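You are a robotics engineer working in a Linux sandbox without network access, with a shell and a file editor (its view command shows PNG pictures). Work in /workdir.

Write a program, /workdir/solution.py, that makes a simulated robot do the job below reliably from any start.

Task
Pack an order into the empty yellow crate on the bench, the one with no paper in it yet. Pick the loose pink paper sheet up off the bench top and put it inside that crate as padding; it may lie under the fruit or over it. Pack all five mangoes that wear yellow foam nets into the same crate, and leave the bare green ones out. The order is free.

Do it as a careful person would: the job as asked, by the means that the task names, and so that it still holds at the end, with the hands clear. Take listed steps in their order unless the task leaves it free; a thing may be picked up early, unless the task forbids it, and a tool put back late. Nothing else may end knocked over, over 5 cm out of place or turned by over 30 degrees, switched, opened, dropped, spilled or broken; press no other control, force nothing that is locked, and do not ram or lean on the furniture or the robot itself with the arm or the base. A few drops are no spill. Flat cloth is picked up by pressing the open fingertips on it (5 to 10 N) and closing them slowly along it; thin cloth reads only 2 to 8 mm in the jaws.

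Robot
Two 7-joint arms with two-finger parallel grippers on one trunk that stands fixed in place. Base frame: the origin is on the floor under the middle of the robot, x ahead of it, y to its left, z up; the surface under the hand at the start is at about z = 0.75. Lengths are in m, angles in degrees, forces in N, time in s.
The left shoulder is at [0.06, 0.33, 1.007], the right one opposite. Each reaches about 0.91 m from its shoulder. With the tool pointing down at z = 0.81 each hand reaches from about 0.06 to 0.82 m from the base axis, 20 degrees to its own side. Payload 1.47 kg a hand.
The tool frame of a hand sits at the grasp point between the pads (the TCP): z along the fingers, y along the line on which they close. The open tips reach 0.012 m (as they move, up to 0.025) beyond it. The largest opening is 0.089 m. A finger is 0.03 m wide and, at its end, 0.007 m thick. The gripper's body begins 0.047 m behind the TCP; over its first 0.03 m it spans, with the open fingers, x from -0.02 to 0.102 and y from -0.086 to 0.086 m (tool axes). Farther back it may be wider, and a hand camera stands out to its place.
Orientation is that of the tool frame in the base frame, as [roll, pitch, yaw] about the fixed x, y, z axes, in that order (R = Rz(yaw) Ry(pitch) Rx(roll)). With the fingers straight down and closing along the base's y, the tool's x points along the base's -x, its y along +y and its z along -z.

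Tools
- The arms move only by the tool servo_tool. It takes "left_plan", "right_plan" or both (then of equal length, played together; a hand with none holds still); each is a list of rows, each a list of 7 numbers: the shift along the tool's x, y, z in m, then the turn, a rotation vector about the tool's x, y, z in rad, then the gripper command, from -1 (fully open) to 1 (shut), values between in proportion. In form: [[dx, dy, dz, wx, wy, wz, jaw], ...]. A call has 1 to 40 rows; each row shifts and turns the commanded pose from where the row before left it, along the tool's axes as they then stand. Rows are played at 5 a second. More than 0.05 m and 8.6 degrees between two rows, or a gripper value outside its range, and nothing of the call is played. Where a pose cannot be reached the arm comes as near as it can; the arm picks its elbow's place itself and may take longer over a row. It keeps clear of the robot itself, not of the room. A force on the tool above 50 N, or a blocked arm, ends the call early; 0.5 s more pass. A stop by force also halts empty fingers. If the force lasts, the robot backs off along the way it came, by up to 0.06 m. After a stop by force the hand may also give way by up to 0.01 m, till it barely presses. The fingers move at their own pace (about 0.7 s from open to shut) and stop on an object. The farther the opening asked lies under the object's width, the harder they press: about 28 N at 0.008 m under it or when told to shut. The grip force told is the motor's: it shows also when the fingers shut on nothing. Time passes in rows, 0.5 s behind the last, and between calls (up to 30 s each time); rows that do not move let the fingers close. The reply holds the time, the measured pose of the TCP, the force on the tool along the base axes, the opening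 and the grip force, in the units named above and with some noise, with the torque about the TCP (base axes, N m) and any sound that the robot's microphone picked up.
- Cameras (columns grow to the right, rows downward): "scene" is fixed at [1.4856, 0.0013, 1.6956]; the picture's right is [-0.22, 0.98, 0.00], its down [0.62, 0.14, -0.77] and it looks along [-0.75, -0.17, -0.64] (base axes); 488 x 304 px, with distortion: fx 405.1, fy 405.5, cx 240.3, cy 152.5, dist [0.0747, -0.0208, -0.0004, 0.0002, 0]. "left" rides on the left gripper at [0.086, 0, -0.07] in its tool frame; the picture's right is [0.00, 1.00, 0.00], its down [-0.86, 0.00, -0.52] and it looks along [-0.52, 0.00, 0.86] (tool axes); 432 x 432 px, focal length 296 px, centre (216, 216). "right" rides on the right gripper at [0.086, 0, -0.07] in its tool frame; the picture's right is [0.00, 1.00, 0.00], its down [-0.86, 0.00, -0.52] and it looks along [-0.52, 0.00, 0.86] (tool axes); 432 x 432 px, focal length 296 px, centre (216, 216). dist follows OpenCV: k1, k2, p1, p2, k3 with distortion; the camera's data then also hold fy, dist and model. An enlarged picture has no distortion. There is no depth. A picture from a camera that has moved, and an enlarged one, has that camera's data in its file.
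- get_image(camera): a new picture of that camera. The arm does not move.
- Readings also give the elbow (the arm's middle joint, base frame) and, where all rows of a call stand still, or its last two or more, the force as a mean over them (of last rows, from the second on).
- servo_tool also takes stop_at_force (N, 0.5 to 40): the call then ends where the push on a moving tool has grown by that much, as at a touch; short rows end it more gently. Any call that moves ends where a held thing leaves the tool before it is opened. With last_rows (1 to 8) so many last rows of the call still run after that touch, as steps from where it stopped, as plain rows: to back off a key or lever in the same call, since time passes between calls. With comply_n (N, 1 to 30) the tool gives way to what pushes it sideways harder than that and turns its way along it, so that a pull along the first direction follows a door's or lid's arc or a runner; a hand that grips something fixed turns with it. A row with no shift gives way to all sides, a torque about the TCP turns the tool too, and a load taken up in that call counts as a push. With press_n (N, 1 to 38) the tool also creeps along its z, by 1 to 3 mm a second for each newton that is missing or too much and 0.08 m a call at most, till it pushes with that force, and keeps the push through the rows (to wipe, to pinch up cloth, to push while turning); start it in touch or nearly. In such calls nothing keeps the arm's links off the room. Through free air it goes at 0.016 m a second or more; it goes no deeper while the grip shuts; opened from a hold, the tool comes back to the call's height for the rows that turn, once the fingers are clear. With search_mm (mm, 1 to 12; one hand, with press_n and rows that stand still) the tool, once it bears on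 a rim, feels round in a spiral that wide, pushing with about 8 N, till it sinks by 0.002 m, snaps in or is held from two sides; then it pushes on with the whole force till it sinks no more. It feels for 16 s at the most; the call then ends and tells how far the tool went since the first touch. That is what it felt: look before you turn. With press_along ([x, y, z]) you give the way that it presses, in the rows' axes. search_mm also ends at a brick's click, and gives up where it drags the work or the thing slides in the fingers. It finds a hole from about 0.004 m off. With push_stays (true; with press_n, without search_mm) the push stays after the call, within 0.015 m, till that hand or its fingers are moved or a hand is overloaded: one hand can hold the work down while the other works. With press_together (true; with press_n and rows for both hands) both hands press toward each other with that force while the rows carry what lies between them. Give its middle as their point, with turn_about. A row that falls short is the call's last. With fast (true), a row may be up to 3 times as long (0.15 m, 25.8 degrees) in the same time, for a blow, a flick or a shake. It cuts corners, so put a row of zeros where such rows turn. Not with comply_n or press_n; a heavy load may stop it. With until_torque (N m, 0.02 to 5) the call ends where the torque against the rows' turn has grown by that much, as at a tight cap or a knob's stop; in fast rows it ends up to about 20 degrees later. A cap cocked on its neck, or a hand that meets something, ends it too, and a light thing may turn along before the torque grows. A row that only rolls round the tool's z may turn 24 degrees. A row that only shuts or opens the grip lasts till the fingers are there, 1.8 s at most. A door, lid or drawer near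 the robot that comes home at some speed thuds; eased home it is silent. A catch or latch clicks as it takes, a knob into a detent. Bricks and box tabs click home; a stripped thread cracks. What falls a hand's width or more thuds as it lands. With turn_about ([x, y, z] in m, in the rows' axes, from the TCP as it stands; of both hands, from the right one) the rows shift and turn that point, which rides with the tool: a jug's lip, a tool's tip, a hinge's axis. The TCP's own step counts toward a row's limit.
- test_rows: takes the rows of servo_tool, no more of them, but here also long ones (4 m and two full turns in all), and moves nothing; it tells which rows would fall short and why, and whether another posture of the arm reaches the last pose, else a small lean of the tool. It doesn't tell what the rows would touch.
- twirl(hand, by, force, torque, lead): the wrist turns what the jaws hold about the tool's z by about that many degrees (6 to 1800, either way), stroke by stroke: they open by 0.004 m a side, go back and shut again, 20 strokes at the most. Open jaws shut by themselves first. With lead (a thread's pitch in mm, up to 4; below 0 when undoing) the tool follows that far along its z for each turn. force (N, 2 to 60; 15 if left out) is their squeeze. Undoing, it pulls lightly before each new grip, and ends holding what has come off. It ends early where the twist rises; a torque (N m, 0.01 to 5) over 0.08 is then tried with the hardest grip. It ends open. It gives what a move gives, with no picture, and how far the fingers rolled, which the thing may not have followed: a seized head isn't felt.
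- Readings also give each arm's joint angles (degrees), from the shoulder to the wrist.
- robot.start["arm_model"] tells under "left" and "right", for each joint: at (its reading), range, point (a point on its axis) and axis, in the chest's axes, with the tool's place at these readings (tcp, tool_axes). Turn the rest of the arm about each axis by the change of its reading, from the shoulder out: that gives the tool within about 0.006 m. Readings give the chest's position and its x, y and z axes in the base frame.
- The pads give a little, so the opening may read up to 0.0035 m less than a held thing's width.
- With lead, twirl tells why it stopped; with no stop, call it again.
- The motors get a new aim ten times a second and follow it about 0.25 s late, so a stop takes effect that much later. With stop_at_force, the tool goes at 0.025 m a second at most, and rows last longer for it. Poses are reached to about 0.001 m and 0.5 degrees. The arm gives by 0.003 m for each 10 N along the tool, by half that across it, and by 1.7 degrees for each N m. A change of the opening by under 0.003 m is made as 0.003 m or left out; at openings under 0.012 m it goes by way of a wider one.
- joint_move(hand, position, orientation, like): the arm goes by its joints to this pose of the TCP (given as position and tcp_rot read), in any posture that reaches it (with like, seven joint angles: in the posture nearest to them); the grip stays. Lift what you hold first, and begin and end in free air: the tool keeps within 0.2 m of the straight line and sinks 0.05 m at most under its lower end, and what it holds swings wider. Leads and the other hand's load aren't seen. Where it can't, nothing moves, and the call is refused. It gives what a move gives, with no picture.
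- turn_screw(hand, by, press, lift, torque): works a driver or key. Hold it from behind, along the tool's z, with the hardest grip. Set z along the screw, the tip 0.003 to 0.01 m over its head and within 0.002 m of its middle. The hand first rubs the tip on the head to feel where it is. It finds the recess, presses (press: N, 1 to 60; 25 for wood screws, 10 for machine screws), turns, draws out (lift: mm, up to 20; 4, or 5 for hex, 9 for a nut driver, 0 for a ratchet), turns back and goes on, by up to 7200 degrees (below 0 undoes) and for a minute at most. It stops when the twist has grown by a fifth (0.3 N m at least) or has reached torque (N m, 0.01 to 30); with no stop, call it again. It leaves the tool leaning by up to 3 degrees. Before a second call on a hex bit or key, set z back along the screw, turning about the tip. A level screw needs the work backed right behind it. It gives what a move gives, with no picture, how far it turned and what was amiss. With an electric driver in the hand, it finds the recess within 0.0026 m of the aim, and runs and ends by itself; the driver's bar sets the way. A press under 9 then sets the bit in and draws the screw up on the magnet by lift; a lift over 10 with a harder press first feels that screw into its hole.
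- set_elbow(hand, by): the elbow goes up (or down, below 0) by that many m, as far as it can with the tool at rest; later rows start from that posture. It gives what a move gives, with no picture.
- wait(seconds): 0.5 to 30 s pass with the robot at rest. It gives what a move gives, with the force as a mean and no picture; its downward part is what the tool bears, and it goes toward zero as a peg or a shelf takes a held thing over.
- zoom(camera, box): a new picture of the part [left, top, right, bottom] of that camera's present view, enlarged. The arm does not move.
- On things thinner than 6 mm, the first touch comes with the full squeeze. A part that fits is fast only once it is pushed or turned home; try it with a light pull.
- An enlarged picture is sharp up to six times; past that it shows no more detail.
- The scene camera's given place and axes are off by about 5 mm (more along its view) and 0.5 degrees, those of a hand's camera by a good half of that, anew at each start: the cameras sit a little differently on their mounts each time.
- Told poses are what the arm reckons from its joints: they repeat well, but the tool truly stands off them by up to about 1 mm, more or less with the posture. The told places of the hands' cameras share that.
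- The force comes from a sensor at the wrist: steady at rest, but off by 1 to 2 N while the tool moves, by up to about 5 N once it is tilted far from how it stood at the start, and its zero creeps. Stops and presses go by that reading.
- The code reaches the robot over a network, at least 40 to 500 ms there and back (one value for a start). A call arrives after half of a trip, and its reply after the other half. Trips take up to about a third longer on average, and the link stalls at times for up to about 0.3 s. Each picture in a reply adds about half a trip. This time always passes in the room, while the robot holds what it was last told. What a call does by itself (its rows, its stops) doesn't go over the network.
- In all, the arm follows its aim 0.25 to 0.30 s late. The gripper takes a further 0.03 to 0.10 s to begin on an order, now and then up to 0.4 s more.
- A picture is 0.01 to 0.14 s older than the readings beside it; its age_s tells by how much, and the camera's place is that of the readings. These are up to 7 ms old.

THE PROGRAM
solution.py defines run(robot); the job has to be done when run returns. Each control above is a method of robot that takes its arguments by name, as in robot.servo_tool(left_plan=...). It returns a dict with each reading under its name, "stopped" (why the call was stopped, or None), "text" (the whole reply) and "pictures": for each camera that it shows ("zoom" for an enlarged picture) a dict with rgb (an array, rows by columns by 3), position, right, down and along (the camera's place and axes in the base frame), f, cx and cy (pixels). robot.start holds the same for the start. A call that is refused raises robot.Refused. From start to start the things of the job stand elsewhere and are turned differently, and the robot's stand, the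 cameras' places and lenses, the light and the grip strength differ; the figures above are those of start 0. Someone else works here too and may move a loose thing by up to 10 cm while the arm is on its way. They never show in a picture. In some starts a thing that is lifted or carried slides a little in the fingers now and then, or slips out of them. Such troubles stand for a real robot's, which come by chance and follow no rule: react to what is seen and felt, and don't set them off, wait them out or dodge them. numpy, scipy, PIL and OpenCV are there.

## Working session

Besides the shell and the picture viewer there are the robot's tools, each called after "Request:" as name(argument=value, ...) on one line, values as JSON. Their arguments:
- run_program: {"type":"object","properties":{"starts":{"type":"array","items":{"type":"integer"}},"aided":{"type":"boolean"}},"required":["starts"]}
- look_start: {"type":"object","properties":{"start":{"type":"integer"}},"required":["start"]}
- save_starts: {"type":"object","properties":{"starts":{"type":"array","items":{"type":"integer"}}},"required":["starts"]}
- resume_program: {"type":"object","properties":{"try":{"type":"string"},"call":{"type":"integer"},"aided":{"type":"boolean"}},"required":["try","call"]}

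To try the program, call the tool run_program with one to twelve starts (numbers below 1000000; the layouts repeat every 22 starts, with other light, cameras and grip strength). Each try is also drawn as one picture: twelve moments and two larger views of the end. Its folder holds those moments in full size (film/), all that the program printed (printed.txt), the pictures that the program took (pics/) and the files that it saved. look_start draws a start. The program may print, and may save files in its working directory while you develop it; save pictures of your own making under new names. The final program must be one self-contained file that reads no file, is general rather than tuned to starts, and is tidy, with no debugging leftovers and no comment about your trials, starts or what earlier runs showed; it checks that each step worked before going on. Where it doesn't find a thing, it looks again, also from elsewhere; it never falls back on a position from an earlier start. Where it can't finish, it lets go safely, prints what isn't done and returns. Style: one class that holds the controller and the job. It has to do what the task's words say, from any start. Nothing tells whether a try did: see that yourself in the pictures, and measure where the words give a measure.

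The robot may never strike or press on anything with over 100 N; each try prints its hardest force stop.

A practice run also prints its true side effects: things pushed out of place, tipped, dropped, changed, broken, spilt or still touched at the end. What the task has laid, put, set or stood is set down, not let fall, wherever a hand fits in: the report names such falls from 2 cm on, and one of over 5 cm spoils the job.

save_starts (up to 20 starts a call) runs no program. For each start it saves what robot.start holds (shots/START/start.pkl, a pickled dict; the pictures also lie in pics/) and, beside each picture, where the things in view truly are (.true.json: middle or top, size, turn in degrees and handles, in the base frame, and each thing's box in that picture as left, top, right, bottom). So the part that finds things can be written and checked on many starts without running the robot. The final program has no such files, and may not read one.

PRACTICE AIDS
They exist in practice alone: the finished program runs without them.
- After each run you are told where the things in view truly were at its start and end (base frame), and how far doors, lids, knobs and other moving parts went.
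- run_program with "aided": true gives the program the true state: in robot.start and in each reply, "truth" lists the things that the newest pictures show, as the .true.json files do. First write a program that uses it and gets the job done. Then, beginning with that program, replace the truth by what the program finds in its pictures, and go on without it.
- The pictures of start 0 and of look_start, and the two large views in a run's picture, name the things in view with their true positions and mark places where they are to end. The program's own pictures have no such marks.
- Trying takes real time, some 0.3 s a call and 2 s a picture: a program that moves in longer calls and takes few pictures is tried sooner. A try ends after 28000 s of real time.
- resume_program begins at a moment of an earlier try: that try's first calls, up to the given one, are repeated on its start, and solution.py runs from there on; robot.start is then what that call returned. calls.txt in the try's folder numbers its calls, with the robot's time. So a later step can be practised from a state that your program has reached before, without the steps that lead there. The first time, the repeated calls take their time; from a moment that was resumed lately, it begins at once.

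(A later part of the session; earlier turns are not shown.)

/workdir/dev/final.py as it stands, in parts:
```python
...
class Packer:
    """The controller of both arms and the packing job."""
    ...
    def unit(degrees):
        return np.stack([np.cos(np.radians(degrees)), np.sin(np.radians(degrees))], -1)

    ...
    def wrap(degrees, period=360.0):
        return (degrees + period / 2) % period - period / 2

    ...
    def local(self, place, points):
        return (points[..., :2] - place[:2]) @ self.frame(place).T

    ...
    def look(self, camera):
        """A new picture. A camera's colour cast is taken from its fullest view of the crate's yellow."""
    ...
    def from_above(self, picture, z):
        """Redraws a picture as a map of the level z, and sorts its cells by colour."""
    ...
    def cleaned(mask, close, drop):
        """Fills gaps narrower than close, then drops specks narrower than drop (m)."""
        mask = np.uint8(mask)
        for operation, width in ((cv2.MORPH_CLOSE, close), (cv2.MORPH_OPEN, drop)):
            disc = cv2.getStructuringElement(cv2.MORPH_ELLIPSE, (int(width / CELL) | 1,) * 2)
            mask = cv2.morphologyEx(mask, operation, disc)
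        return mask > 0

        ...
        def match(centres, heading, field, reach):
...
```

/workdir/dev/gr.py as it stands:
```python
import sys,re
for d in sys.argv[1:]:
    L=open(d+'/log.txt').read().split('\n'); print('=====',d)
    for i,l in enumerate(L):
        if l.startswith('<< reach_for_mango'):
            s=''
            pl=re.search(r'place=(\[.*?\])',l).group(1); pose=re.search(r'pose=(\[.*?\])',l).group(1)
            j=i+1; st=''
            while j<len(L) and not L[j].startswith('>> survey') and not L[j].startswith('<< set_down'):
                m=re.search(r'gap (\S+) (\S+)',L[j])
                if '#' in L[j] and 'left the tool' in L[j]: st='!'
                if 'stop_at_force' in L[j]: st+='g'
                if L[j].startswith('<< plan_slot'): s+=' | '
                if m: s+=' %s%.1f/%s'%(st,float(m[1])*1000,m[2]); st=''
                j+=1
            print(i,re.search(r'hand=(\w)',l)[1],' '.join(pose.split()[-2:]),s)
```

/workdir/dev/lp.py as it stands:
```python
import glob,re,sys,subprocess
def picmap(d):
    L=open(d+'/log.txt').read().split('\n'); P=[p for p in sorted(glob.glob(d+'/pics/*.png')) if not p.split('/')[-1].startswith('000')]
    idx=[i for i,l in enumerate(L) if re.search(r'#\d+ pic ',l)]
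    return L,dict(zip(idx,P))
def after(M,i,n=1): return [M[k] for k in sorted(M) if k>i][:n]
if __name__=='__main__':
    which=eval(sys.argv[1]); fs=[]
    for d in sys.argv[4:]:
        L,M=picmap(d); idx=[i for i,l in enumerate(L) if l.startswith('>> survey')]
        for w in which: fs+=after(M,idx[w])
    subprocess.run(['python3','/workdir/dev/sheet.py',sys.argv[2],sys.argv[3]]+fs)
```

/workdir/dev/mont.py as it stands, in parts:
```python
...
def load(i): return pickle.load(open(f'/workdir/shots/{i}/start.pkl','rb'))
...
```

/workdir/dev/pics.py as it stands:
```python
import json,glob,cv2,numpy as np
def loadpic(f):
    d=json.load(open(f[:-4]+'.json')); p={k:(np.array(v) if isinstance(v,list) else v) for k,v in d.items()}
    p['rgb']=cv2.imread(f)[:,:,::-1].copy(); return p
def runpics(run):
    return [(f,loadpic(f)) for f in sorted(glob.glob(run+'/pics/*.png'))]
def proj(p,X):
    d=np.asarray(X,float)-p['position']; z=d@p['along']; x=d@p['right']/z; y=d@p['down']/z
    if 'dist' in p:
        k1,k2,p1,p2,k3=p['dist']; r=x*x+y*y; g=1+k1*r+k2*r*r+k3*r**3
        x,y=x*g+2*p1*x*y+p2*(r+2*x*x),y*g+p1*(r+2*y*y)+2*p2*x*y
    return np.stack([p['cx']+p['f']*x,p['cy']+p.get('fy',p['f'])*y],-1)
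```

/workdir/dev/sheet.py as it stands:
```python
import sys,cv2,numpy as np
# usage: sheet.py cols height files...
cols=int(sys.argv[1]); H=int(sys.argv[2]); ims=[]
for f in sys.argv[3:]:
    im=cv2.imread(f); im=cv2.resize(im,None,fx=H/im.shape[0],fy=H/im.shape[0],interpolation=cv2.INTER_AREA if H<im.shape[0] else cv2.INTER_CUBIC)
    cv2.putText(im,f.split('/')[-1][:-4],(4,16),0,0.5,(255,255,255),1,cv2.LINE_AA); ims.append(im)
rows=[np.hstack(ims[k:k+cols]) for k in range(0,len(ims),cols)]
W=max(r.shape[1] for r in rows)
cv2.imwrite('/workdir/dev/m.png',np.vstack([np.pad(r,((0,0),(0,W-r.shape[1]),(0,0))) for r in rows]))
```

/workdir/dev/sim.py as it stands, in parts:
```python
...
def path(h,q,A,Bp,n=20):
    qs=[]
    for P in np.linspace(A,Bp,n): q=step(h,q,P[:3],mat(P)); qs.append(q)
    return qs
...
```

```bash
cd /workdir; python3 dev/sum.py runs/013_start* | grep -v "setdown\|^  [lr] " | cut -c1-200; python3 dev/gr.py runs/013_start* | sed 's/|.*//' | awk '/=====/{printf "\n%s: ",$2;next}{ $1="";$3="";$4=""; printf "%s;",$0}' | sed 's/  */ /g' | cut -c1-420
```

```text
===== runs/013_start110008
ext max 0.462 grip max 14.7 jm 6
  pinch ['gap 0.0029 4.5', 'gap 0.0067 4.0', 'gap 0.0016 28.0', 'gap 0.0067 3.8']
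  slots ['l4.21', 'r3.01', 'r2.97', 'l14.1', 'r1.79', 'r3.03'] relays 1 room ['0.027', '0.027', '0.027', '0.015', '0.027', '0.027']
  surveys ['0+5', '0+5S', '1+4S', '1+4S', '2+3S', '3+2S', '4+1S', '5+0S']
===== runs/013_start11007
ext max 0.467 grip max 13.5 jm 7
  pinch ['gap 0.0068 1.7', 'gap 0.0072 3.9', 'gap 0.0016 22.7', 'gap 0.0072 3.4']
  slots ['l0.06', 'l1.98', 'l0.06', 'r0.21', 'r1.17'] relays 0 room ['0.027', '0.027', '0.027', '0.027', '0.027']
  surveys ['0+5', '0+5S', '1+4S', '2+3S', '3+2S', '4+1S', '5+0S']
===== runs/013_start220009
ext max 0.466 grip max 13.6 jm 7
  pinch ['gap 0.0068 9.0', 'gap 0.006 3.1', 'gap 0.002 18.9', 'gap 0.0016 26.8']
   302 << sight [{place=[   0.41    -0.044 -178.103] netted=True whole=True quality=1.827 width=0.074}, False]
  slots ['l2.06', 'l1.09', 'r2.22', 'r2.22', 'r0.05', 'r10.0'] relays 1 room ['0.027', '0.027', '0.011', '0.027', '0.027', '0.027']
  surveys ['0+5', '0+5S', '1+4S', '2+3S', '2+3S', '3+2S', '4+1S', '5+0S']
===== runs/013_start2202
ext max 0.467 grip max 13.5 jm 5
  pinch ['gap 0.0064 5.4', 'gap 0.0052 0.0', 'gap 0.0064 5.2', 'gap 0.0016 27.7']
  slots ['r2.96', 'r0.58', 'r1.04', 'l2.26', 'r3.23', 'r1.10', 'r6.02'] relays 2 room ['0.027', '0.027', '0.027', '0.025', '0.027', '0.027', '0.027']
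  surveys ['0+5', '0+5S', '0+5S', '1+4S', '1+4S', '2+3S', '3+2S', '4+1S', '5+0S']
===== runs/013_start2203
ext max 0.469 grip max 13.6 jm 7
  pinch ['gap 0.0049 2.5', 'gap 0.0059 4.6', 'gap 0.0016 27.5', 'gap 0.0059 4.5']
  slots ['l0.54', 'l1.05', 'l3.44', 'r0.25', 'r0.27'] relays 0 room ['0.022', '0.027', '0.026', '0.027', '0.027']
  surveys ['0+5', '0+5S', '1+4S', '2+3S', '3+2S', '4+1S', '5+0S']
===== runs/013_start3
ext max 0.464 grip max 11.7 jm 8
  pinch ['gap 0.0064 1.6', 'gap 0.0064 2.5', 'gap 0.002 18.4', 'gap 0.0064 2.3']
  slots ['l1.09', 'l3.01', 'l1.09', 'r0.25', 'r0.04'] relays 0 room ['0.021', '0.027', '0.026', '0.027', '0.027']
  surveys ['0+5', '0+5S', '1+4S', '2+3S', '3+2S', '4+1S', '5+0S']
===== runs/013_start440010
ext max 0.465 grip max 13.6 jm 8
  pinch ['gap 0.0066 4.5', 'gap 0.0055 4.4', 'gap 0.0066 3.9', 'gap 0.0055 4.7']
  slots ['l4.75', 'l2.11', 'r1.63', 'r2.13', 'r3.81', 'r3.70'] relays 1 room ['0.027', '0.027', '0.020', '0.027', '0.027', '0.027']
  surveys ['0+5', '0+5S', '1+4S', '2+3S', '2+3S', '3+2S', '4+1S', '5+0S']
===== runs/013_start4404
ext max 0.469 grip max 14.3 jm 8
  pinch ['gap 0.0053 0.8', 'gap 0.0071 6.2', 'gap 0.0017 28.1', 'gap 0.0067 5.6']
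   221 << set_down False
   237 << set_down False
   422 << sight [{place=[   0.415   -0.053 -179.2  ] netted=True whole=True quality=1.798 width=0.075}, False]
  slots ['l1.45', 'r0.05', 'r0.05', 'r2.93', 'r2.93', 'r2.92', 'r1.68'] relays 2 room ['0.021', '0.027', '0.027', '0.022', '0.027', '0.027', '0.027']
  surveys ['0+5', '0+5S', '1+4S', '1+4S', '2+3S', '2+3S', '3+2S', '4+1S', '5+0S']
===== runs/013_start660000
ext max 0.46 grip max 15.1 jm 8
  pinch ['gap 0.0044 1.7', 'gap 0.0052 2.9', 'gap 0.0016 22.8', 'gap 0.0052 3.0']
  slots ['r2.92', 'r0.17', 'l1.47', 'l6.20', 'r2.93', 'r11.6'] relays 1 room ['0.027', '0.027', '0.027', '0.027', '0.027', '0.027']
  surveys ['0+5', '0+5S', '0+5S', '1+4S', '2+3S', '3+2S', '4+1S', '5+0S']
===== runs/013_start6605
ext max 0.468 grip max 14.6 jm 6
  pinch ['gap 0.0713 0.2', 'gap 0.0691 0.6', 'gap 0.0019 28.3', 'gap 0.0019 27.6']
   47    #21 servo_tool t=30.9 {'press_n': 7} stopped in row 8 (left hand): the held thing left the tool; the commanded pose is now the measured one 
  slots ['l2.47', 'l2.99', 'r1.69', 'r2.76', 'r3.03', 'r2.56'] relays 1 room ['0.027', '0.027', '0.015', '0.027', '0.027', '0.027']
  surveys ['0+5', '0+5S', '1+4S', '2+3S', '2+3S', '3+2S', '4+1S', '5+0S']
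===== runs/013_start880001
ext max 0.466 grip max 14.0 jm 3
  pinch ['gap 0.0056 4.8', 'gap 0.0053 0.6', 'gap 0.0056 5.4', 'gap 0.0015 28.5']
   452 << set_down False
  slots ['l2.98', 'r0.09', 'r2.05', 'r0.08', 'r0.08', 'r2.96', 'r10.4', 'r0.08'] relays 2 room ['0.027', '0.009', '0.027', '0.027', '0.027', '0.027', '0.027']
  surveys ['0+5', '0+5S', '1+4S', '1+4S', '2+3S', '2+3S', '3+2S', '4+1S', '5+0S']
===== runs/013_start8806
ext max 0.462 grip max 14.1 jm 7
  pinch ['gap 0.0036 1.6', 'gap 0.004 2.4', 'gap 0.0016 27.7', 'gap 0.0016 28.0']
  slots ['l1.01', 'l2.93', 'l0.16', 'r0.22', 'r0.21'] relays 0 room ['0.027', '0.027', '0.022', '0.027', '0.027']
  surveys ['0+5', '0+5S', '1+4S', '2+3S', '3+2S', '4+1S', '5+0S']

runs/013_start110008: l 67.5/10.4; l 64.3/8.6 63.4/13.4; r 64.3/7.2 63.4/13.3; l 66.6/9.7; r 62.4/7.0 60.8/11.7; r 66.9/7.8 65.6/14.7;
runs/013_start11007: l 63.6/10.2; l 66.0/10.6; l 67.2/13.4; r 62.0/8.6 60.8/13.5; r 66.4/10.2;
runs/013_start220009: l 66.4/10.7; l 64.0/10.1; l 66.4/12.9; r 64.4/11.3; r 61.6/9.3; r 65.7/13.6;
runs/013_start2202: l 67.2/12.7; r 67.2/12.9; l 64.0/9.3 61.6/13.3; l 66.0/9.7; r 66.0/12.8; r 61.6/9.4; r 62.4/9.5;
runs/013_start2203: l 63.5/10.4; l 66.8/13.6; l 65.5/11.0; r 66.1/12.0; r 61.6/9.8;
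runs/013_start3: l 64.0/8.9; l 68.0/10.0; l 66.0/10.6; r 66.4/9.1 65.7/11.7; r 62.4/6.7 61.2/11.1;
runs/013_start440010: l 63.2/12.7; l 65.5/13.0; l 67.1/13.5; r 67.1/12.7; r 65.9/13.6; r 61.2/9.6;
runs/013_start4404: l 64.5/7.8 61.5/11.6; l 67.2/12.6; r 66.4/14.3; l 66.4/10.3; r 65.5/12.6; r 61.5/9.6; r 65.5/12.9;
runs/013_start660000: l 67.2/12.8; r 67.7/10.1; l 63.6/10.1; l 66.0/9.9; r 66.8/8.6 65.6/15.1; r 62.8/6.2 61.2/11.5;
runs/013_start6605: l 63.1/11.3; l 66.7/14.6; l 65.5/12.5; r 65.5/12.5; r 61.7/9.8; r 65.3/13.7;
runs/013_start880001: l 65.1/13.3; l 63.2/12.0; r 63.2/12.3; l 66.3/13.3; r 65.7/13.3; r 61.7/10.0; r 65.1/14.0;
runs/013_start8806: l 62.8/14.1; l 65.2/13.9; l 64.0/13.4; r 61.2/12.6; r 65.2/13.4;
```

```bash
cd /workdir; cat > dev/mv.py <<'E'
import sys,re,numpy as np
arr=lambda s:np.array(s.replace(',',' ').split(),float)
for d in sys.argv[1:]:
    L=open(d+'/log.txt').read().split('\n'); prev=None; msg=[]; sheets=[]
    for i,l in enumerate(L):
        if l.startswith('<< find_sheet {'): sheets.append(arr(re.search(r'place=\[(.*?)\]',l)[1])[:2])
        if l.startswith('== survey'):
            cur=[]
            for m in L[i+1:]:
                if not m.startswith('      {'): break
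                if ' IN' not in m and 'netted=True' in m: cur.append(arr(re.search(r'place=\[(.*?)\]',m)[1])[:2])
            if prev is not None:
                for c in cur:
                    dd=min(np.linalg.norm(c-p) for p in prev)
                    if dd>.015 and abs(c[1]+.05)>.17: msg.append((i,c,round(dd,3)))
            prev=cur
    print(d,msg,'sheet drift %.3f'%max(np.linalg.norm(s-sheets[0]) for s in sheets))
E
python3 dev/mv.py runs/009_* runs/010_* runs/013_* | cut -c1-200
cat > dev/com.py <<'E'
import sys,re,numpy as np,pickle
sys.path.insert(0,'/workdir/dev')
import final as F
from lp import picmap
from pics import loadpic
from scipy import ndimage
arr=lambda s:np.array(s.replace(',',' ').split(),float)
class R: start={}
data=[]
for d in sys.argv[1:]:
    L,M=picmap(d); k=F.Packer(R())
    class RR:
        def get_image(s,camera): return {'pictures':{camera:s.p}}
    k.robot=RR()
    rd=lambda l:(arr(re.search(r'F \[(.*?)\]',l)[1]),arr(re.search(r'T \[(.*?)\]',l)[1]),arr(re.search(r'\[(.*?)\]',l)[1]))
    pics=[]
    for i,l in enumerate(L):
        if i in M: k.robot.p=loadpic(M[i]); pics.append(k.look(l.split()[-1]))
        if l.startswith('<< reach_for_mango'):
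            pl=arr(re.search(r'place=\[(.*?)\]',l)[1]); pose=arr(re.search(r'pose=\[(.*?)\]',l)[1])
            base=[rd(m) for m in L[i-10:i] if ' T [' in m]; F0=np.mean([b[0] for b in base[:-1]],0); T0=np.mean([b[1] for b in base[:-1]],0)
            j=next(j for j in range(i,len(L)) if L[j].startswith('<< plan_slot'))
            after=[rd(m) for m in L[j:j+12] if ' T [' in m][:2]
            u=k.unit(pl[2]); o=[]
            for f,t,p in after:
                df,dt=f-F0,t-T0; r=np.array([dt[1],-dt[0]])/3.0   # r x (0,0,-3)
                o.append(r@u*1e3)
            data.append(dict(run=d,line=i,place=pl,pose=pose,com=o,pic=pics[-1],pic0=pics[-2],cast=dict(k.cast),w=-(after[0][0]-F0)[2]))
pickle.dump(data,open('/workdir/dev/com.pkl','wb'))
E
python3 dev/com.py runs/013_*; sed -n 110,135p runs/013_start3/log.txt | cut -c1-150 | grep " T "
```

```text
runs/009_start0 [] sheet drift 0.003
runs/009_start1 [] sheet drift 0.004
runs/009_start10 [] sheet drift 0.003
runs/009_start9 [] sheet drift 0.002
runs/010_start2 [] sheet drift 0.003
runs/010_start22 [(326, array([ 0.402, -0.485]), np.float64(0.149))] sheet drift 0.002
runs/010_start23 [] sheet drift 0.005
runs/010_start3 [(304, array([0.342, 0.208]), np.float64(0.141))] sheet drift 0.001
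runs/010_start31 [] sheet drift 0.003
runs/010_start32 [] sheet drift 0.006
runs/010_start4 [] sheet drift 0.003
runs/010_start5 [] sheet drift 0.002
runs/010_start6 [] sheet drift 0.002
runs/010_start7 [] sheet drift 0.006
runs/010_start8 [] sheet drift 0.006
runs/013_start110008 [] sheet drift 0.001
runs/013_start11007 [] sheet drift 0.002
runs/013_start220009 [] sheet drift 0.002
runs/013_start2202 [] sheet drift 0.006
runs/013_start2203 [] sheet drift 0.005
runs/013_start3 [] sheet drift 0.001
runs/013_start440010 [] sheet drift 0.005
runs/013_start4404 [] sheet drift 0.002
runs/013_start660000 [] sheet drift 0.002
runs/013_start6605 [] sheet drift 0.004
runs/013_start880001 [] sheet drift 0.001
runs/013_start8806 [] sheet drift 0.006
         l [0.359, 0.1941, 0.9748] F [-0.4, -0.1, 0.5] T [0.02, -0.03, 0.0] gap 0.0888 0.0 q [1, -39, 22, 150, 14, 58, 6] ext 0.434
         l [0.3601, 0.1945, 0.8647] F [-0.3, -0.7, 0.0] T [0.09, -0.04, 0.01] gap 0.0888 0.0 q [1, -28, 28, 162, 16, 34, 8] ext 0.428
         l [0.3614, 0.1924, 0.8508] F [0.1, -0.4, 0.1] T [0.07, 0.02, 0.01] gap 0.0888 0.0 q [1, -24, 29, 163, 16, 30, 9] ext 0.426
         l [0.3735, 0.1921, 0.7808] F [-0.3, -0.5, 0.0] T [0.06, -0.03, 0.02] gap 0.0888 0.2 q [-11, -5, 37, 163, 0, 12, 19] ext 0.423
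         l [0.374, 0.193, 0.7818] F [-1.8, 0.7, 4.0] T [0.04, 0.04, 0.0] gap 0.064 8.9 q [-11, -5, 36, 163, 1, 12, 19] ext 0.423
         l [0.3582, 0.1934, 0.8639] F [-0.2, -0.2, -2.8] T [0.04, -0.01, 0.01] gap 0.0636 8.7 q [0, -28, 30, 162, 17, 35, 8] ext 0.424
         l [0.3583, 0.1943, 1.0246] F [0.0, -0.4, -2.8] T [0.05, -0.02, 0.01] gap 0.0636 9.1 q [0, -41, 21, 143, 12, 67, 7] ext 0.432
         l [0.5231, 0.0701, 1.0249] F [-0.1, -0.6, -3.2] T [0.09, -0.03, 0.02] gap 0.0636 8.9 q [0, 0, 30, 111, 0, 56, 3] ext 0.425
```

```bash
cd /workdir; cat dev/mont.py | head -20; cat > dev/mv2.py <<'E'
import sys,re,numpy as np,json,glob
arr=lambda s:np.array(s.replace(',',' ').split(),float)
for d in sys.argv[1:]:
    n=int(d.split('start')[1])%22
    T={}
    for f in glob.glob(f'/workdir/shots/{n}/pics/*.true.json'):
        for t in json.load(open(f)) if isinstance(json.load(open(f)),list) else json.load(open(f))['things']:
            if 'mango' in t['name'] and 'stalk' not in t['name']: T[tuple(np.round(t['middle'][:2],3))]=t['name']
    L=open(d+'/log.txt').read().split('\n'); i=next(i for i,l in enumerate(L) if l.startswith('== survey')); e=[]
    for m in L[i+1:]:
        if not m.startswith('      {'): break
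        c=arr(re.search(r'place=\[(.*?)\]',m)[1])[:2]
        if 'netted=True' in m: e.append(round(min(np.linalg.norm(c-np.array(p)) for p in T)*1e3))
    print(d[5:],e,end='; ')
E
python3 dev/mv2.py runs/009_* runs/010_* runs/013_*
```

```text
import pickle,sys,json,numpy as np,cv2
def load(i): return pickle.load(open(f'/workdir/shots/{i}/start.pkl','rb'))
def truth(i):
    out={}
    for c in ('scene','left','right'):
        for t in json.load(open(f'/workdir/shots/{i}/pics/000_{c}.true.json'))['things']:
            out[(t['name'],tuple(t['centre']))]=t
    return list(out.values())
if __name__=='__main__':
    ids=[int(a) for a in sys.argv[1:]]
    ims=[]
    for i in ids:
        s=load(i); im=s['pictures']['scene']['rgb'][:,:,::-1].copy()
        im=cv2.resize(im,None,fx=1.3,fy=1.3,interpolation=cv2.INTER_CUBIC)
        cv2.putText(im,str(i),(5,25),0,0.9,(255,255,255),2); ims.append(im)
        p=s['pictures']['scene']
        print(i,'cam',p['position'],p['along'],p['f'],p['rgb'].shape,s['left_position'],s['right_position'],s['chest position'])
        for t in truth(i): print('   ',t['name'],t['centre'],t.get('size'),t.get('yaw'),t.get('corners',''))
    while len(ims)%3: ims.append(ims[0]*0)
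    cv2.imwrite('/workdir/dev/m.png',np.vstack([np.hstack(ims[k:k+3]) for k in range(0,len(ims),3)]))Traceback (most recent call last):
  File "/workdir/dev/mv2.py", line 8, in <module>
    if 'mango' in t['name'] and 'stalk' not in t['name']: T[tuple(np.round(t['middle'][:2],3))]=t['name']
                                                                           ~^^^^^^^^^^
KeyError: 'middle'
```

```bash
cd /workdir; sed -i "s/t\['middle'\]/t['centre']/" dev/mv2.py; python3 dev/mv2.py runs/009_* runs/010_* runs/013_*
```

```text
009_start0 [4, 1, 2, 5, 3]; 009_start1 [6, 3, 1, 4, 5]; 009_start10 [7, 1, 4, 5, 6]; 009_start9 [3, 5, 5, 1, 7]; 010_start2 [2, 2, 4, 1, 6]; 010_start22 [5, 2, 4, 3, 4]; 010_start23 [4, 2, 1, 1, 3]; 010_start3 [6, 6, 4, 4, 8]; 010_start31 [8, 4, 1, 4, 4]; 010_start32 [2, 8, 4, 4, 6]; 010_start4 [4, 5, 4, 1, 4]; 010_start5 [2, 7, 4, 4, 5]; 010_start6 [3, 5, 4, 4, 2]; 010_start7 [6, 12, 4, 14, 7]; 010_start8 [9, 9, 8, 2, 14]; 013_start110008 [7, 2, 0, 4, 6]; 013_start11007 [2, 4, 1, 5, 3]; 013_start220009 [3, 1, 4, 3, 4]; 013_start2202 [4, 1, 5, 2, 8]; 013_start2203 [3, 2, 4, 5, 1]; 013_start3 [6, 6, 4, 3, 8]; 013_start440010 [1, 9, 0, 4, 4]; 013_start4404 [4, 9, 4, 6, 4]; 013_start660000 [4, 4, 5, 8, 4]; 013_start6605 [3, 9, 7, 3, 7]; 013_start880001 [7, 3, 6, 3, 7]; 013_start8806 [4, 4, 1, 2, 4]; 
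```

```bash
cd /workdir; cat > dev/seg.sh <<'E'
#!/bin/bash
sed -n "$2p" runs/$1/log.txt | cut -c1-220 | sed 's/ q \[.*//; s/ T \[[^]]*\]//; s/the force on the tool changed.*//; s/servo_tool//' | paste -sd' ' | sed 's/   #/\n#/g' | sed 's/  */ /g' | cut -c1-${3:-260}
E
chmod +x dev/seg.sh; dev/seg.sh 013_start4404 200,256; echo; dev/seg.sh 013_start880001 436,475;  python3 dev/sum.py runs/013_start* | grep setdown | python3 -c "
import sys
for l in sys.stdin: print(*[('%.0f'%((z-0.792)*1e3))+('' if s else 'n') for z,f,s in eval(l.split('setdown')[1]) if z<.82 or s])"
```

```text
#77 t=145.4 l [0.3722, 0.3191, 0.863] F [0.2, 0.1, -3.0] gap 0.0672 11.0 >> set_on_bench [left] 
#78 pic scene << fit_crate [ 0.79 -0.104 0. ] << track_crate False 
#79 t=147.6 l [0.3727, 0.3198, 1.0251] F [0.5, 0.2, -2.8] gap 0.0672 11.0 
#80 t=149.7 l [0.402, 0.1343, 1.0255] F [0.2, 0.4, -2.9] gap 0.0672 11.6 
#81 t=152.4 l [0.4338, -0.0491, 1.0249] F [0.5, 0.1, -2.5] gap 0.0672 11.9 
#82 t=161.2 {'stop_at_force': 4} l [0.431, -0.0505, 0.8256] F [0.5, -0.1, -2.6] gap 0.0672 12.0 
#83 t=162.5 {'stop_at_force': 4} stopped in row 4 (left hand): l [0.4308, -0.0502, 0.8181] F [0.4, 0.0, -2.6] gap 0.0672 11.7 
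#84 t=163.7 {'stop_at_force': 4} stopped in row 3 (left hand): l [0.4308, -0.0497, 0.8144] F [0.6, 0.1, -2.6] gap 0.0672 11.8 
#85 t=164.8 {'stop_at_force': 4} stopped in row 3 (left hand): l [0.4316, -0.0505, 0.8138] F [0.5, 0.2, -2.7] gap 0.0672 11.4 
#86 t=167.6 l [0.4316, -0.0523, 0.9753] F [0.2, 0.4, -2.7] gap 0.0672 11.6 << set_down False 
#87 pic scene << fit_crate [ 0.79 -0.104 0. ] << track_crate False 
#88 t=169.1 l [0.4312, -0.0526, 1.0247] F [0.6, -0.2, -2.7] gap 0.0672 11.5 
#89 t=170.4 l [0.4324, 0.0302, 1.025] F [0.4, -0.1, -3.1] gap 0.0672 11.9 
#90 t=179.0 {'stop_at_force': 4} l [0.4322, 0.0296, 0.8307] F [0.3, -0.3, -3.3] gap 0.0672 11.3 
#91 t=180.3 {'stop_at_force': 4} stopped in row 4 (left hand): l [0.4327, 0.0298, 0.8214] F [0.5, 0.3, -3.0] gap 0.0672 11.5 
#92 t=181.4 {'stop_at_force': 4} stopped in row 3 (left hand): l [0.4321, 0.0294, 0.8207] F [0.4, 0.0, -2.6] gap 0.0672 11.6 
#93 t=183.4 l [0.4314, 0.0301, 0.975] F [0.3, 0.7, -3.1] gap 0.0672 11.3 << set_down False 
#94 pic scene << fit_crate [ 0.79 -0.104 0. ] << track_crate False 
#95 t=185.0 l [0.4317, 0.0299, 1.0247] F [0.7, 0.2, -3.1] gap 0.0672 11.5 
#96 t=186.8 l [0.4331, -0.13, 1.026] F [0.6, 0.1, -2.6] gap 0.0672 12.1 
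#97 t=195.4 {'stop_at_force': 4} l [0.4303, -0.1296, 0.8302] F [0.3, 0.0, -2.4] gap 0.0672 11.4 
#98 t=196.7 {'stop_at_force': 4} stopped in row 4 (left hand): l [0.4302, -0.1297, 0.8239] F [0.5, 0.3, -2.6] gap 0.0672 11.9 
#99 t=198.3 {'stop_at_force': 4} stopped in row 5 (left hand): l [0.4305, -0.1298, 0.816] F [0.4, 0.2, -2.7] gap 0.0672 11.8 
#100 t=200.3 {'stop_at_force': 4} stopped in row 7 (left hand): l [0.4302, -0.1297, 0.8023] F [0.4, 0.1, -2.6] gap 0.0672 11.1 
#101 t=201.8 {'stop_at_force': 4} stopped in row 4 (left hand): l [0.4303, -0.1304, 0.7965] F [0.4, 0.3, -2.7] gap 0.0672 11.2 
#102 t=203.2 


#166 t=338.5 r [0.526, -0.5692, 1.0257] F [0.5, -0.2, -2.9] gap 0.0617 9.6 
#167 t=340.4 r [0.6343, -0.4315, 1.0252] F [0.3, -0.3, -2.7] gap 0.0617 9.0 
#168 t=342.3 r [0.7407, -0.2922, 1.0249] F [0.3, -0.8, -2.7] gap 0.0617 9.1 
#169 t=344.4 r [0.8475, -0.1524, 1.0248] F [0.3, -0.3, -3.4] gap 0.0611 9.2 
#170 pic scene << fit_crate [ 0.805 -0.145 -0.132] << track_crate False 
#171 t=353.6 {'stop_at_force': 4} stopped in row 40 (right hand): r [0.8507, -0.1539, 0.835] F [1.0, -0.1, -2.5] gap 0.0611 9.8 
#172 t=355.4 {'stop_at_force': 4} stopped in row 4 (right hand): r [0.8508, -0.1536, 0.8328] F [1.6, -0.3, -2.1] gap 0.0611 9.5 
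#173 t=357.4 r [0.8504, -0.1534, 0.9745] F [0.6, -0.2, -3.3] gap 0.0617 9.6 << set_down False << plan_slot {hand=right pose=[ 0.875 -0.19 0.792 22.347 37.53 -1.871] cost=10.460} 
#174 t=359.4 r [0.849, -0.1547, 1.0255] F [0.4, -0.3, -3.0] gap 0.0611 8.8 
#175 t=360.8 r [0.8669, -0.1905, 1.0261] F [0.4, -0.6, -2.5] gap 0.0617 9.4 
#176 pic scene << fit_crate [ 0.804 -0.145 -0.887] << track_crate False 
#177 t=370.1 {'stop_at_force': 4} r [0.8758, -0.1898, 0.8321] F [0.6, -0.6, -2.4] gap 0.0617 9.5 
#178 t=371.4 {'stop_at_force': 4} stopped in row 3 (right hand): r [0.8758, -0.1902, 0.8289] F [0.8, -0.7, -2.9] gap 0.0617 9.8 
#179 t=373.1 {'stop_at_force': 4} stopped in row 5 (right hand): r [0.8752, -0.1894, 0.8246] F [0.7, -0.3, -2.0] gap 0.0617 9.5 
#180 t=375.0 {'stop_at_force': 4} stopped in row 6 (right hand): r [0.8754, -0.1907, 0.8138] F [0.8, -0.6, -2.5] gap 0.0617 9.5 
#181 t=376.7 {'stop_at_force': 4} stopped in row 5 (right hand): r [0.876, -0.1898, 0.8077] F [1.7, 0.0, -1.8] gap 0.0617 8.8 
#182 t=378.2 r [0.8761, -0.1901, 0.808] F [0.9, -0.6, 0.2] gap 0.0753 0.5 
#183 t=380.4 r [0.8756, -0.1903, 0.9744] F [0.8, -0.3, -0.1] gap 0.0753 0.2
12 12 -10 4 8 3 5 9 3
-2 2 -3 8 -1 1
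-1 1 30 -2 -1 -3 4
-11 -2 -5 4 10 8 25 10 8 8 6
-2 0 32 27 12 -0 -2 -2
2 9 9 1 22 15 10 10 3
5 6 -9 1 2 -2
47 41 8 2 26 22 22 29 29 32 24 10 4 11 -1 -1 -1 0 1 4
-11 -2 6 4 21 19 11 10
3 5 27 14 9 6 4 8 18 17
9 2 -11 2 -10 5 43 41 37 33 22 16 4
4 3 3 -2 1
```

```bash
cd /workdir; dev/seg.sh 013_start4404 178,200 | cut -c1-200; python3 - <<'E'
import sys,re; sys.path.insert(0,'dev')
from lp import picmap
from pics import *
ims=[]
for d,lo,hi in (('runs/013_start4404',170,245),('runs/013_start880001',440,470)):
  L,M=picmap(d)
  for i in sorted(M):
    if lo<i<hi:
        p=loadpic(M[i]); im=cv2.imread(M[i])
        if 'scene' in M[i]:
            pos=next(eval(re.search(r'\[.*?\]',l)[0]) for l in L[i::-1] if ' T [' in l)
            u,v=proj(p,pos).astype(int); im=np.pad(im,((50,50),(50,50),(0,0)))[v:v+100,u:u+100]
        im=cv2.resize(im,(300,300),interpolation=cv2.INTER_CUBIC); cv2.putText(im,L[i].split()[0],(4,16),0,.6,(255,255,255),2); ims.append(im)
while len(ims)%5: ims.append(ims[0]*0)
cv2.imwrite('dev/m.png',np.vstack([np.hstack(ims[k:k+5]) for k in range(0,len(ims),5)]))
E
```

```text
 {place=[ 0.964 -0.485 173.153] netted=False whole=False quality=1.003} >> pack_mango [left, {place=[ 0.379 0.331 51.4 ] netted=True whole=True quality=1.730}] 
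#69 t=133.3 l [0.3691, 0.319, 0.9753] F [0.1, 0.2, 0.5] gap 0.0888 0.1 
#70 pic left << girth 0.078 << sight [{place=[ 0.383 0.331 50.248] netted=True whole=True quality=1.817 width=0.078}, True] 
#71 t=135.2 l [0.3741, 0.3201, 0.8647] F [0.6, 0.2, 0.6] gap 0.0888 0.1 
#72 pic left << girth 0.079 << sight [{place=[ 0.382 0.33 50.882] netted=True whole=True quality=1.736 width=0.079}, True] 
#73 t=136.2 l [0.3743, 0.3208, 0.8504] F [0.2, 0.1, 0.7] gap 0.0888 0.0 
#74 t=139.8 {'stop_at_force': 6} l [0.3825, 0.3299, 0.7807] F [0.4, 0.2, 0.6] gap 0.0888 0.0 << reach_for_mango [{place=[ 0.382 0.33 50.882] netted=True whole=True quality=1.736 width=0.079}, {hand=le
#75 t=141.2 l [0.3824, 0.3294, 0.7819] F [-1.1, 0.5, 4.2] gap 0.0672 12.6 
#76 wait t=142.4 << grip None << plan_slot {hand=right pose=[ 0.73 -0.1 0.792 22.5 9.239 3.827] cost=0.057} 
#77 t=145.4 
```

View /workdir/dev/m.png

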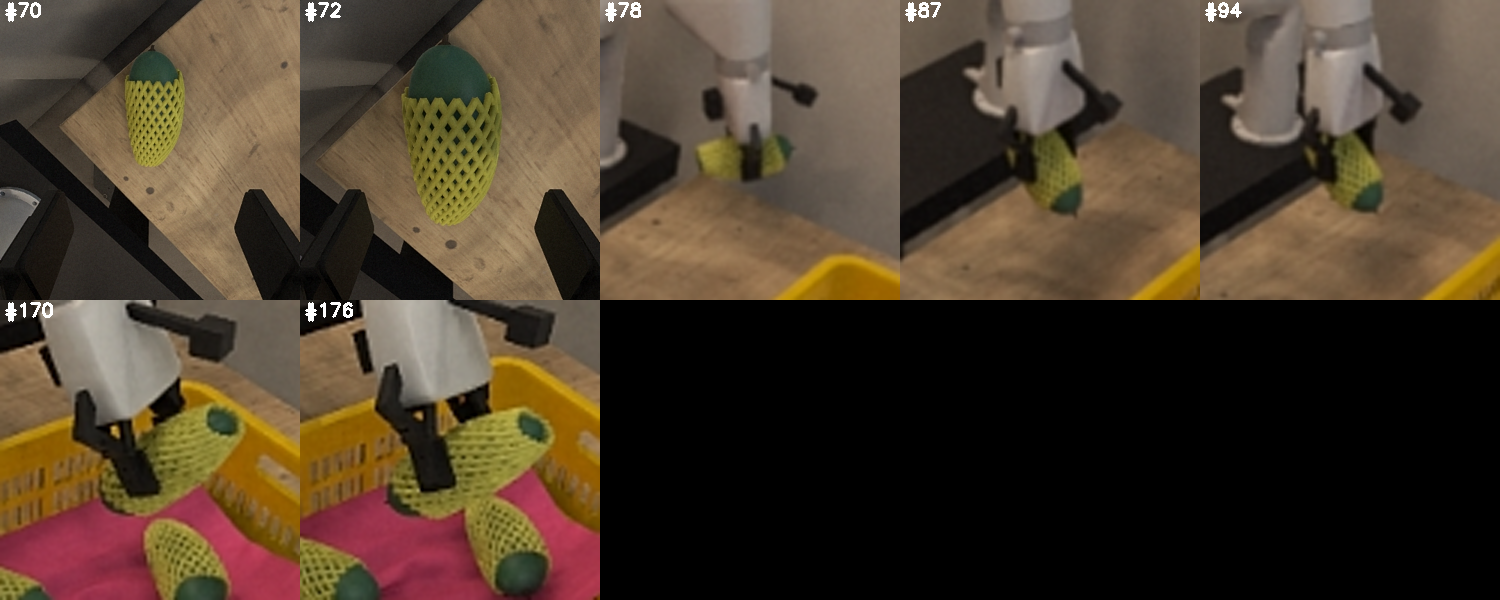

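```bash
cd /workdir; cat > dev/t10.py <<'E'
import sys,pickle,numpy as np,cv2
sys.path.insert(0,'/workdir/dev')
import final as F
from scipy import ndimage
class R: start={}
k=F.Packer(R()); out=[]
for g in pickle.load(open('dev/com.pkl','rb')):
    k.cast=g['cast']; pl=g['place'].copy()
    sg=1 if abs(k.wrap(pl[2]-g['pose'][3]))<90 else -1   # + = toward the camera's side
    if sg<0: pl[2]+=180
    row=[sg*np.mean(g['com'])]
    for key in ('pic0','pic'):
        a=k.from_above(g[key],F.FRUIT_Z)
        m=ndimage.binary_fill_holes(k.cleaned(a.net|a.green,.008,.015))
        loc=k.local(pl,F.GRID); own=m&(np.linalg.norm(loc/(F.MANGO+[.025,.012]),axis=-1)<1)
        th=ndimage.distance_transform_edt(own)[own]; s=loc[own,0]
        gr=k.cleaned(a.green,.003,.008)&own
        cap=loc[gr,0].sum()*F.CELL**2*1e6
        c=np.average(s,weights=th); skew=np.average((s-c)**3,weights=th)/np.average((s-c)**2,weights=th)**1.5
        lo,hi=np.percentile(s,[.3,99.7])
        row+=[cap,skew,(c-(lo+hi)/2)*1e3]
    out.append(row)
o=np.array(out); np.set_printoptions(precision=2,suppress=True,linewidth=200)
print(o[np.argsort(o[:,1])][::2])
for name,m in (('cap ahead',o[:,1]>3),('cap behind',o[:,1]<-3),('none',abs(o[:,1])<=3)): print(name,m.sum(),o[m,0].mean(),o[m,0].std()/np.sqrt(max(m.sum(),1)),o[m,0].std())
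E
python3 dev/t10.py
```

```text
[[ -4.94 -51.25   0.08  -0.33 -37.46   0.08  -0.32]
 [ -6.67 -42.12   0.07  -0.34 -28.23   0.09  -0.66]
 [ -1.3  -41.28   0.06   0.65 -31.29   0.08   0.12]
 [ 19.93 -40.91   0.05   0.32 -29.59   0.05  -0.22]
 [  2.33 -40.26   0.07  -0.33 -31.44   0.07  -0.86]
 [  1.82 -38.86   0.07   0.43 -26.69   0.07   0.6 ]
 [  4.51 -38.06   0.03   1.4  -28.3    0.05   1.03]
 [  4.48 -35.99   0.08  -0.82 -25.78   0.08  -1.15]
 [ -6.39 -27.21   0.09  -0.2  -16.67   0.09  -0.31]
 [ 11.07   0.     0.09  -2.65   0.     0.04  -1.5 ]
 [ -6.81   0.     0.09  -2.19   0.     0.07  -1.82]
 [ 15.12   0.     0.08  -1.91   0.     0.05  -1.55]
 [  6.26   0.     0.07  -0.53   0.     0.05  -1.47]
 [  0.56   0.     0.08  -2.16   0.     0.08  -1.77]
 [ -6.46   8.59  -0.13   3.35   8.2   -0.15   3.99]
 [  2.56  11.63  -0.12   3.12  14.36  -0.14   3.61]
 [  3.2   13.81  -0.12   2.28  16.5   -0.14   3.49]
 [  0.07  21.38  -0.17   5.42  25.17  -0.18   6.28]
 [ -0.69  24.83  -0.17   4.53  27.34  -0.18   5.48]
 [ -8.32  28.34  -0.12   3.1   26.15  -0.15   4.59]
 [ -0.96  30.1   -0.16   3.92  28.93  -0.19   4.85]
 [ -1.74  31.63  -0.15   3.64  32.43  -0.15   4.39]
 [ -0.02  64.26  -0.11   1.38  68.1   -0.13   2.32]
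 [ -3.27  65.56  -0.03  -0.33  72.96  -0.05   0.07]
 [ 11.53  71.35  -0.11   1.54  77.22  -0.12   2.52]
 [ -0.3   73.03  -0.05  -0.51  73.32  -0.08   0.5 ]
 [ 16.24  74.09  -0.12   1.74  79.99  -0.14   2.85]
 [ -5.05  74.67  -0.04  -0.35  77.33  -0.04  -0.11]
 [ -5.13  77.05  -0.14   2.26  80.58  -0.14   2.97]
 [ -1.23  78.17  -0.08   1.18  86.23  -0.11   2.03]
 [  6.78  80.2   -0.02  -1.06  86.4   -0.08   1.43]
 [ -1.67  80.75  -0.04   0.17  85.58  -0.06   0.84]
 [ -6.71  82.36  -0.12   2.3   85.46  -0.13   2.96]
 [ 16.84  88.24  -0.09   1.4   95.31  -0.11   2.45]
 [  8.29  92.58  -0.1    1.53 101.7   -0.11   2.41]
 [ -3.15  95.94  -0.1    1.77 109.14  -0.11   2.59]]
cap ahead 44 2.2453398701951395 1.357293684334715 9.003267762514664
cap behind 17 -0.07795538659647017 1.8718910263374244 7.718004421235051
none 10 2.9926387080213663 2.1723955132901405 6.869717800727431
```

```bash
cd /workdir; grep -h "fit_crate None" runs/013_*/log.txt | wc -l; python3 - <<'E'
import re,glob,numpy as np
for d in sorted(glob.glob('runs/013_*')):
    L=open(d+'/log.txt').read().split('\n'); ref=None; e=[]
    for i,l in enumerate(L):
        if l.startswith('== survey'): ref=np.array(re.search(r'scene \[(.*?)\]',l)[1].split(),float)
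        if l.startswith('<< track_crate'):
            c=np.array(re.search(r'\[(.*?)\]',L[i-1])[1].split(),float); e.append(round(1e3*np.linalg.norm((c-ref)*[1,1,.004])))
    s={'l':[],'r':[]}
    i=next(i for i,l in enumerate(L) if 'press_n' in l)
    for m in L[i+3:i+20]:
        x=re.match(r' +(\w) \[.*?, .*?, (.*?)\].*gap (\S+) (\S+)',m)
        if x: s[x[1]].append('%.1f/%s'%(float(x[3])*1e3,x[4]))
    print(d[9:],e,*s['l'][:3],'|',*s['r'][:3])
E
cat > solution.py <<'E'
import numpy as np
from scipy.spatial.transform import Rotation
OPEN=0.0887
def run(robot):
    h='left'; r=robot.start
    ax=Rotation.from_euler('xyz',r[h+'_tcp_rot'],degrees=True).as_matrix()
    jaw=1-2*0.0635/OPEN
    print(r['time'],r[h+'_position'],r[h+'_contact_force'])
    for k in range(6):
        r=robot.servo_tool(left_plan=[[0,0,0,0,0,0,jaw]]*5,press_n=3,press_along=(-ax[2]).tolist())
        print(r['time'],r['stopped'],r[h+'_position'],r[h+'_contact_force'],r[h+'_finger_gap'],r[h+'_grasp_force'])
    print(r['text'])
    r=robot.servo_tool(left_plan=[[0,0,0,0,0,0,1-2*0.08/OPEN]]*3)
    print(r['time'],r['stopped'],r[h+'_position'],r[h+'_contact_force'],r[h+'_finger_gap'],r[h+'_grasp_force'])
E
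sed -n 80,86p runs/013_start4404/calls.txt
```

```text
0
start110008 [2, 0, 2, 0, 0, 3, 2, 1] 1.6/28.0 1.6/27.9 1.6/27.9 | 6.7/3.8 1.6/26.1 1.6/25.9
start11007 [5, 2, 1, 1, 2, 0, 2] 1.6/22.7 1.6/22.9 1.6/24.0 | 7.2/3.4 1.6/22.4 1.6/21.9
start220009 [3, 0, 1, 1, 0, 0, 0, 1] 2.0/18.9 1.6/17.9 1.6/18.5 | 1.6/26.8 1.6/27.3 1.6/27.1
start2202 [2, 2, 1, 3, 2, 1, 3, 2, 2] 6.4/5.2 5.6/3.9 5.6/3.2 | 1.6/27.7 1.6/28.0 1.6/28.5
start2203 [2, 3, 4, 3, 3, 3, 3] 1.6/27.5 1.6/27.9 1.6/27.8 | 5.9/4.5 1.6/27.6 1.6/27.8
start3 [2, 0, 1, 1, 1, 0, 1] 2.0/18.4 2.0/18.0 2.0/18.1 | 6.4/2.3 1.6/19.1 1.6/20.0
start440010 [6, 2, 2, 12, 0, 0, 0, 3] 6.6/3.9 1.6/24.2 1.6/23.7 | 5.5/4.7 1.6/23.9 1.6/24.2
start4404 [2, 3, 0, 0, 0, 0, 2, 1, 2, 3, 2] 1.7/28.1 1.7/27.6 1.7/28.0 | 6.7/5.6 1.7/28.2 1.7/27.8
start660000 [4, 4, 0, 2, 1, 1, 3, 3] 1.6/22.8 1.6/23.2 1.6/22.8 | 5.2/3.0 1.6/22.8 1.6/22.8
start6605 [3, 3, 2, 0, 0, 1, 2, 2] 1.9/28.3 1.9/27.8 1.9/27.9 | 1.9/27.6 1.7/27.7 1.7/27.7
start880001 [11, 10, 10, 2, 8, 0, 5, 7, 8, 7] 5.6/5.4 1.5/27.7 1.5/28.0 | 1.5/28.5 1.5/27.5 1.5/27.5
start8806 [3, 2, 1, 2, 1, 1, 1] 1.6/27.7 1.6/28.3 1.6/27.3 | 1.6/28.0 1.6/28.9 1.6/27.7
80 149.7 s servo_tool
81 152.4 s servo_tool
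82 161.2 s servo_tool
83 162.5 s servo_tool
84 163.7 s servo_tool
85 164.8 s servo_tool
86 167.6 s servo_tool
```

Request:
resume_program(try="013_start4404", call=83)

```text
start 4404: the program ran to its end; ended at 174 s after 7 calls; force stops 0; side effects: none; picture: runs/014_start4404/film.png
truly, at the start (base frame, m): pink paper sheet middle [0.44, -0.1, 0.751], its own corners [[0.286, 0.122, 0.75], [0.294, -0.328, 0.75], [0.594, -0.322, 0.75], [0.586, 0.127, 0.75]], 100% lying open; crate marked MEDIUM middle [0.8, -0.1, 0.825], turned -90.0 degrees; sleeved mango middle [0.383, 0.332, 0.782], turned 52.0 degrees; sleeved mango middle [0.387, 0.197, 0.781], turned 172.0 degrees; sleeved mango middle [0.732, 0.329, 0.782], turned -89.0 degrees; sleeved mango middle [0.524, -0.431, 0.782], turned 179.0 degrees; sleeved mango middle [0.344, -0.668, 0.779], turned 118.0 degrees
truly, at the end (base frame, m): pink paper sheet middle [0.792, -0.098, 0.774], its own corners [[0.667, 0.133, 0.779], [0.66, -0.303, 0.798], [0.886, -0.321, 0.801], [0.957, 0.097, 0.807]], 85% lying open; crate marked MEDIUM middle [0.8, -0.1, 0.825], turned -90.0 degrees; sleeved mango middle [0.403, -0.054, 0.783], turned 13.0 degrees; sleeved mango middle [0.735, 0.015, 0.789], turned 135.0 degrees; sleeved mango middle [0.732, 0.329, 0.782], turned -89.0 degrees; sleeved mango middle [0.524, -0.431, 0.782], turned 179.0 degrees; sleeved mango middle [0.344, -0.668, 0.779], turned 118.0 degrees
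162.5 [0.4306, -0.0501, 0.8182] [0.4, 0.0, -2.6]
164.1 None [0.4311, -0.0501, 0.8152] [0.7, -0.1, -1.0] 0.0672 11.2
165.7 None [0.431, -0.0501, 0.8152] [0.1, 0.3, 0.3] 0.0672 12.0
167.3 None [0.4307, -0.0501, 0.8152] [0.2, 0.7, 0.2] 0.0672 11.7
168.9 None [0.4307, -0.05, 0.8152] [0.0, 0.5, 0.1] 0.0672 12.1
170.5 None [0.4307, -0.05, 0.8152] [-0.1, 0.2, 0.0] 0.0672 12.0
172.1 None [0.4312, -0.0502, 0.815] [0.8, -0.3, -0.7] 0.0672 11.9
time: 172.1
left_position: [0.4312, -0.0502, 0.815]
left_tcp_rot: [179.5, -10.1, 0.2]
left_contact_force: [0.8, -0.3, -0.7]
left_mean force: [0.55, -0.08, -0.83]
left_ft_torque: [-0.07, -0.07, -0.03]
left_finger_gap: 0.0672
left_grasp_force: 11.9
left_joint angles: [22.0, 22.1, 26.3, 119.7, -28.8, 36.2, 69.0]
left_elbow: [0.194, 0.2512, 1.2611]
right_position: [0.4511, -0.5707, 1.2507]
right_tcp_rot: [180.0, -22.2, 0.3]
right_contact_force: [-0.3, -1.1, 0.5]
right_mean force: [-0.32, -1.16, 0.59]
right_ft_torque: [0.14, 0.0, 0.07]
right_finger_gap: 0.0888
right_grasp_force: 0.1
right_joint angles: [-2.5, -13.5, -29.0, 88.7, 5.1, 84.1, -31.8]
right_elbow: [0.0349, -0.354, 1.3031]
left joints allow a turn about the tool's z of: [260.0, -170.0]
chest position: [-0.0001, 0.0, 1.007]
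chest axes: [[1.0, 0.0, 0.0], [0.0, 1.0, 0.0], [0.0, 0.0, 1.0]]
173.5 None [0.4312, -0.0503, 0.8139] [0.5, -0.1, 0.6] 0.0796 0.0
```

```bash
cd /workdir; cat > solution.py <<'E'
import numpy as np
from scipy.spatial.transform import Rotation
OPEN=0.0887
def run(robot):
    h='left'; r=robot.start
    ax=Rotation.from_euler('xyz',r[h+'_tcp_rot'],degrees=True).as_matrix()
    jaw=1-2*0.0635/OPEN
    def p(r): print(r['time'],r['stopped'],r[h+'_position'],r[h+'_contact_force'],r[h+'_ft_torque'],r[h+'_finger_gap'],r[h+'_grasp_force'])
    p(r); robot.get_image(camera='left'); robot.zoom(camera='scene',box=[230,80,330,180])
    for n in (6,6,6,9,9):
        r=robot.servo_tool(left_plan=[[0,0,0,0,0,0,jaw]]*10,press_n=n,press_along=(-ax[2]).tolist()); p(r)
    robot.get_image(camera='left'); robot.zoom(camera='scene',box=[230,80,330,180])
    p(robot.servo_tool(left_plan=[[0,0,0,0,0,0,1-2*0.08/OPEN]]*3))
    robot.get_image(camera='left')
E
```

```text
(no output)
```

Request:
resume_program(try="013_start4404", call=83)

```text
start 4404: the program ran to its end; ended at 179 s after 11 calls; force stops 0; side effects: none; picture: runs/015_start4404/film.png
truly, at the start (base frame, m): pink paper sheet middle [0.44, -0.1, 0.751], its own corners [[0.286, 0.122, 0.75], [0.294, -0.328, 0.75], [0.594, -0.322, 0.75], [0.586, 0.127, 0.75]], 100% lying open; crate marked MEDIUM middle [0.8, -0.1, 0.825], turned -90.0 degrees; sleeved mango middle [0.383, 0.332, 0.782], turned 52.0 degrees; sleeved mango middle [0.387, 0.197, 0.781], turned 172.0 degrees; sleeved mango middle [0.732, 0.329, 0.782], turned -89.0 degrees; sleeved mango middle [0.524, -0.431, 0.782], turned 179.0 degrees; sleeved mango middle [0.344, -0.668, 0.779], turned 118.0 degrees
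truly, at the end (base frame, m): pink paper sheet middle [0.792, -0.098, 0.774], its own corners [[0.667, 0.133, 0.779], [0.66, -0.303, 0.798], [0.886, -0.321, 0.801], [0.957, 0.097, 0.807]], 85% lying open; crate marked MEDIUM middle [0.8, -0.1, 0.825], turned -90.0 degrees; sleeved mango middle [0.415, -0.05, 0.782], turned 0.0 degrees; sleeved mango middle [0.735, 0.015, 0.789], turned 135.0 degrees; sleeved mango middle [0.732, 0.329, 0.782], turned -89.0 degrees; sleeved mango middle [0.524, -0.431, 0.782], turned 179.0 degrees; sleeved mango middle [0.344, -0.668, 0.779], turned 118.0 degrees
162.5 stopped in row 4 (left hand): the force on the tool changed by as much as was asked; the commanded pose now lies on the row's line, as far along as the tool got [0.4306, -0.0501, 0.8182] [0.4, 0.0, -2.6] [-0.01, 0.07, -0.01] 0.0672 11.6
165.4 None [0.431, -0.0499, 0.8074] [0.4, 0.0, -2.7] [-0.01, 0.08, 0.0] 0.0672 11.8
168.0 None [0.4304, -0.0503, 0.8015] [0.0, 0.1, 0.2] [0.01, 0.01, 0.0] 0.0672 12.2
170.6 None [0.4311, -0.0502, 0.7955] [0.2, 0.2, 0.0] [0.01, -0.03, -0.01] 0.0672 11.8
173.2 None [0.4313, -0.0509, 0.7943] [-1.6, 2.4, 6.2] [0.03, 0.08, 0.01] 0.0676 12.8
175.8 None [0.4312, -0.0509, 0.7943] [-0.4, 1.1, 5.4] [-0.02, 0.05, 0.0] 0.0672 12.3
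179.0 None [0.4307, -0.052, 0.7943] [0.4, 0.1, 0.1] [-0.03, 0.06, -0.02] 0.0808 0.1
```

```bash
cd /workdir; python3 dev/sheet.py 5 330 $(ls runs/015_start4404/pics/*.png | tail -5)
```

```text
(no output)
```

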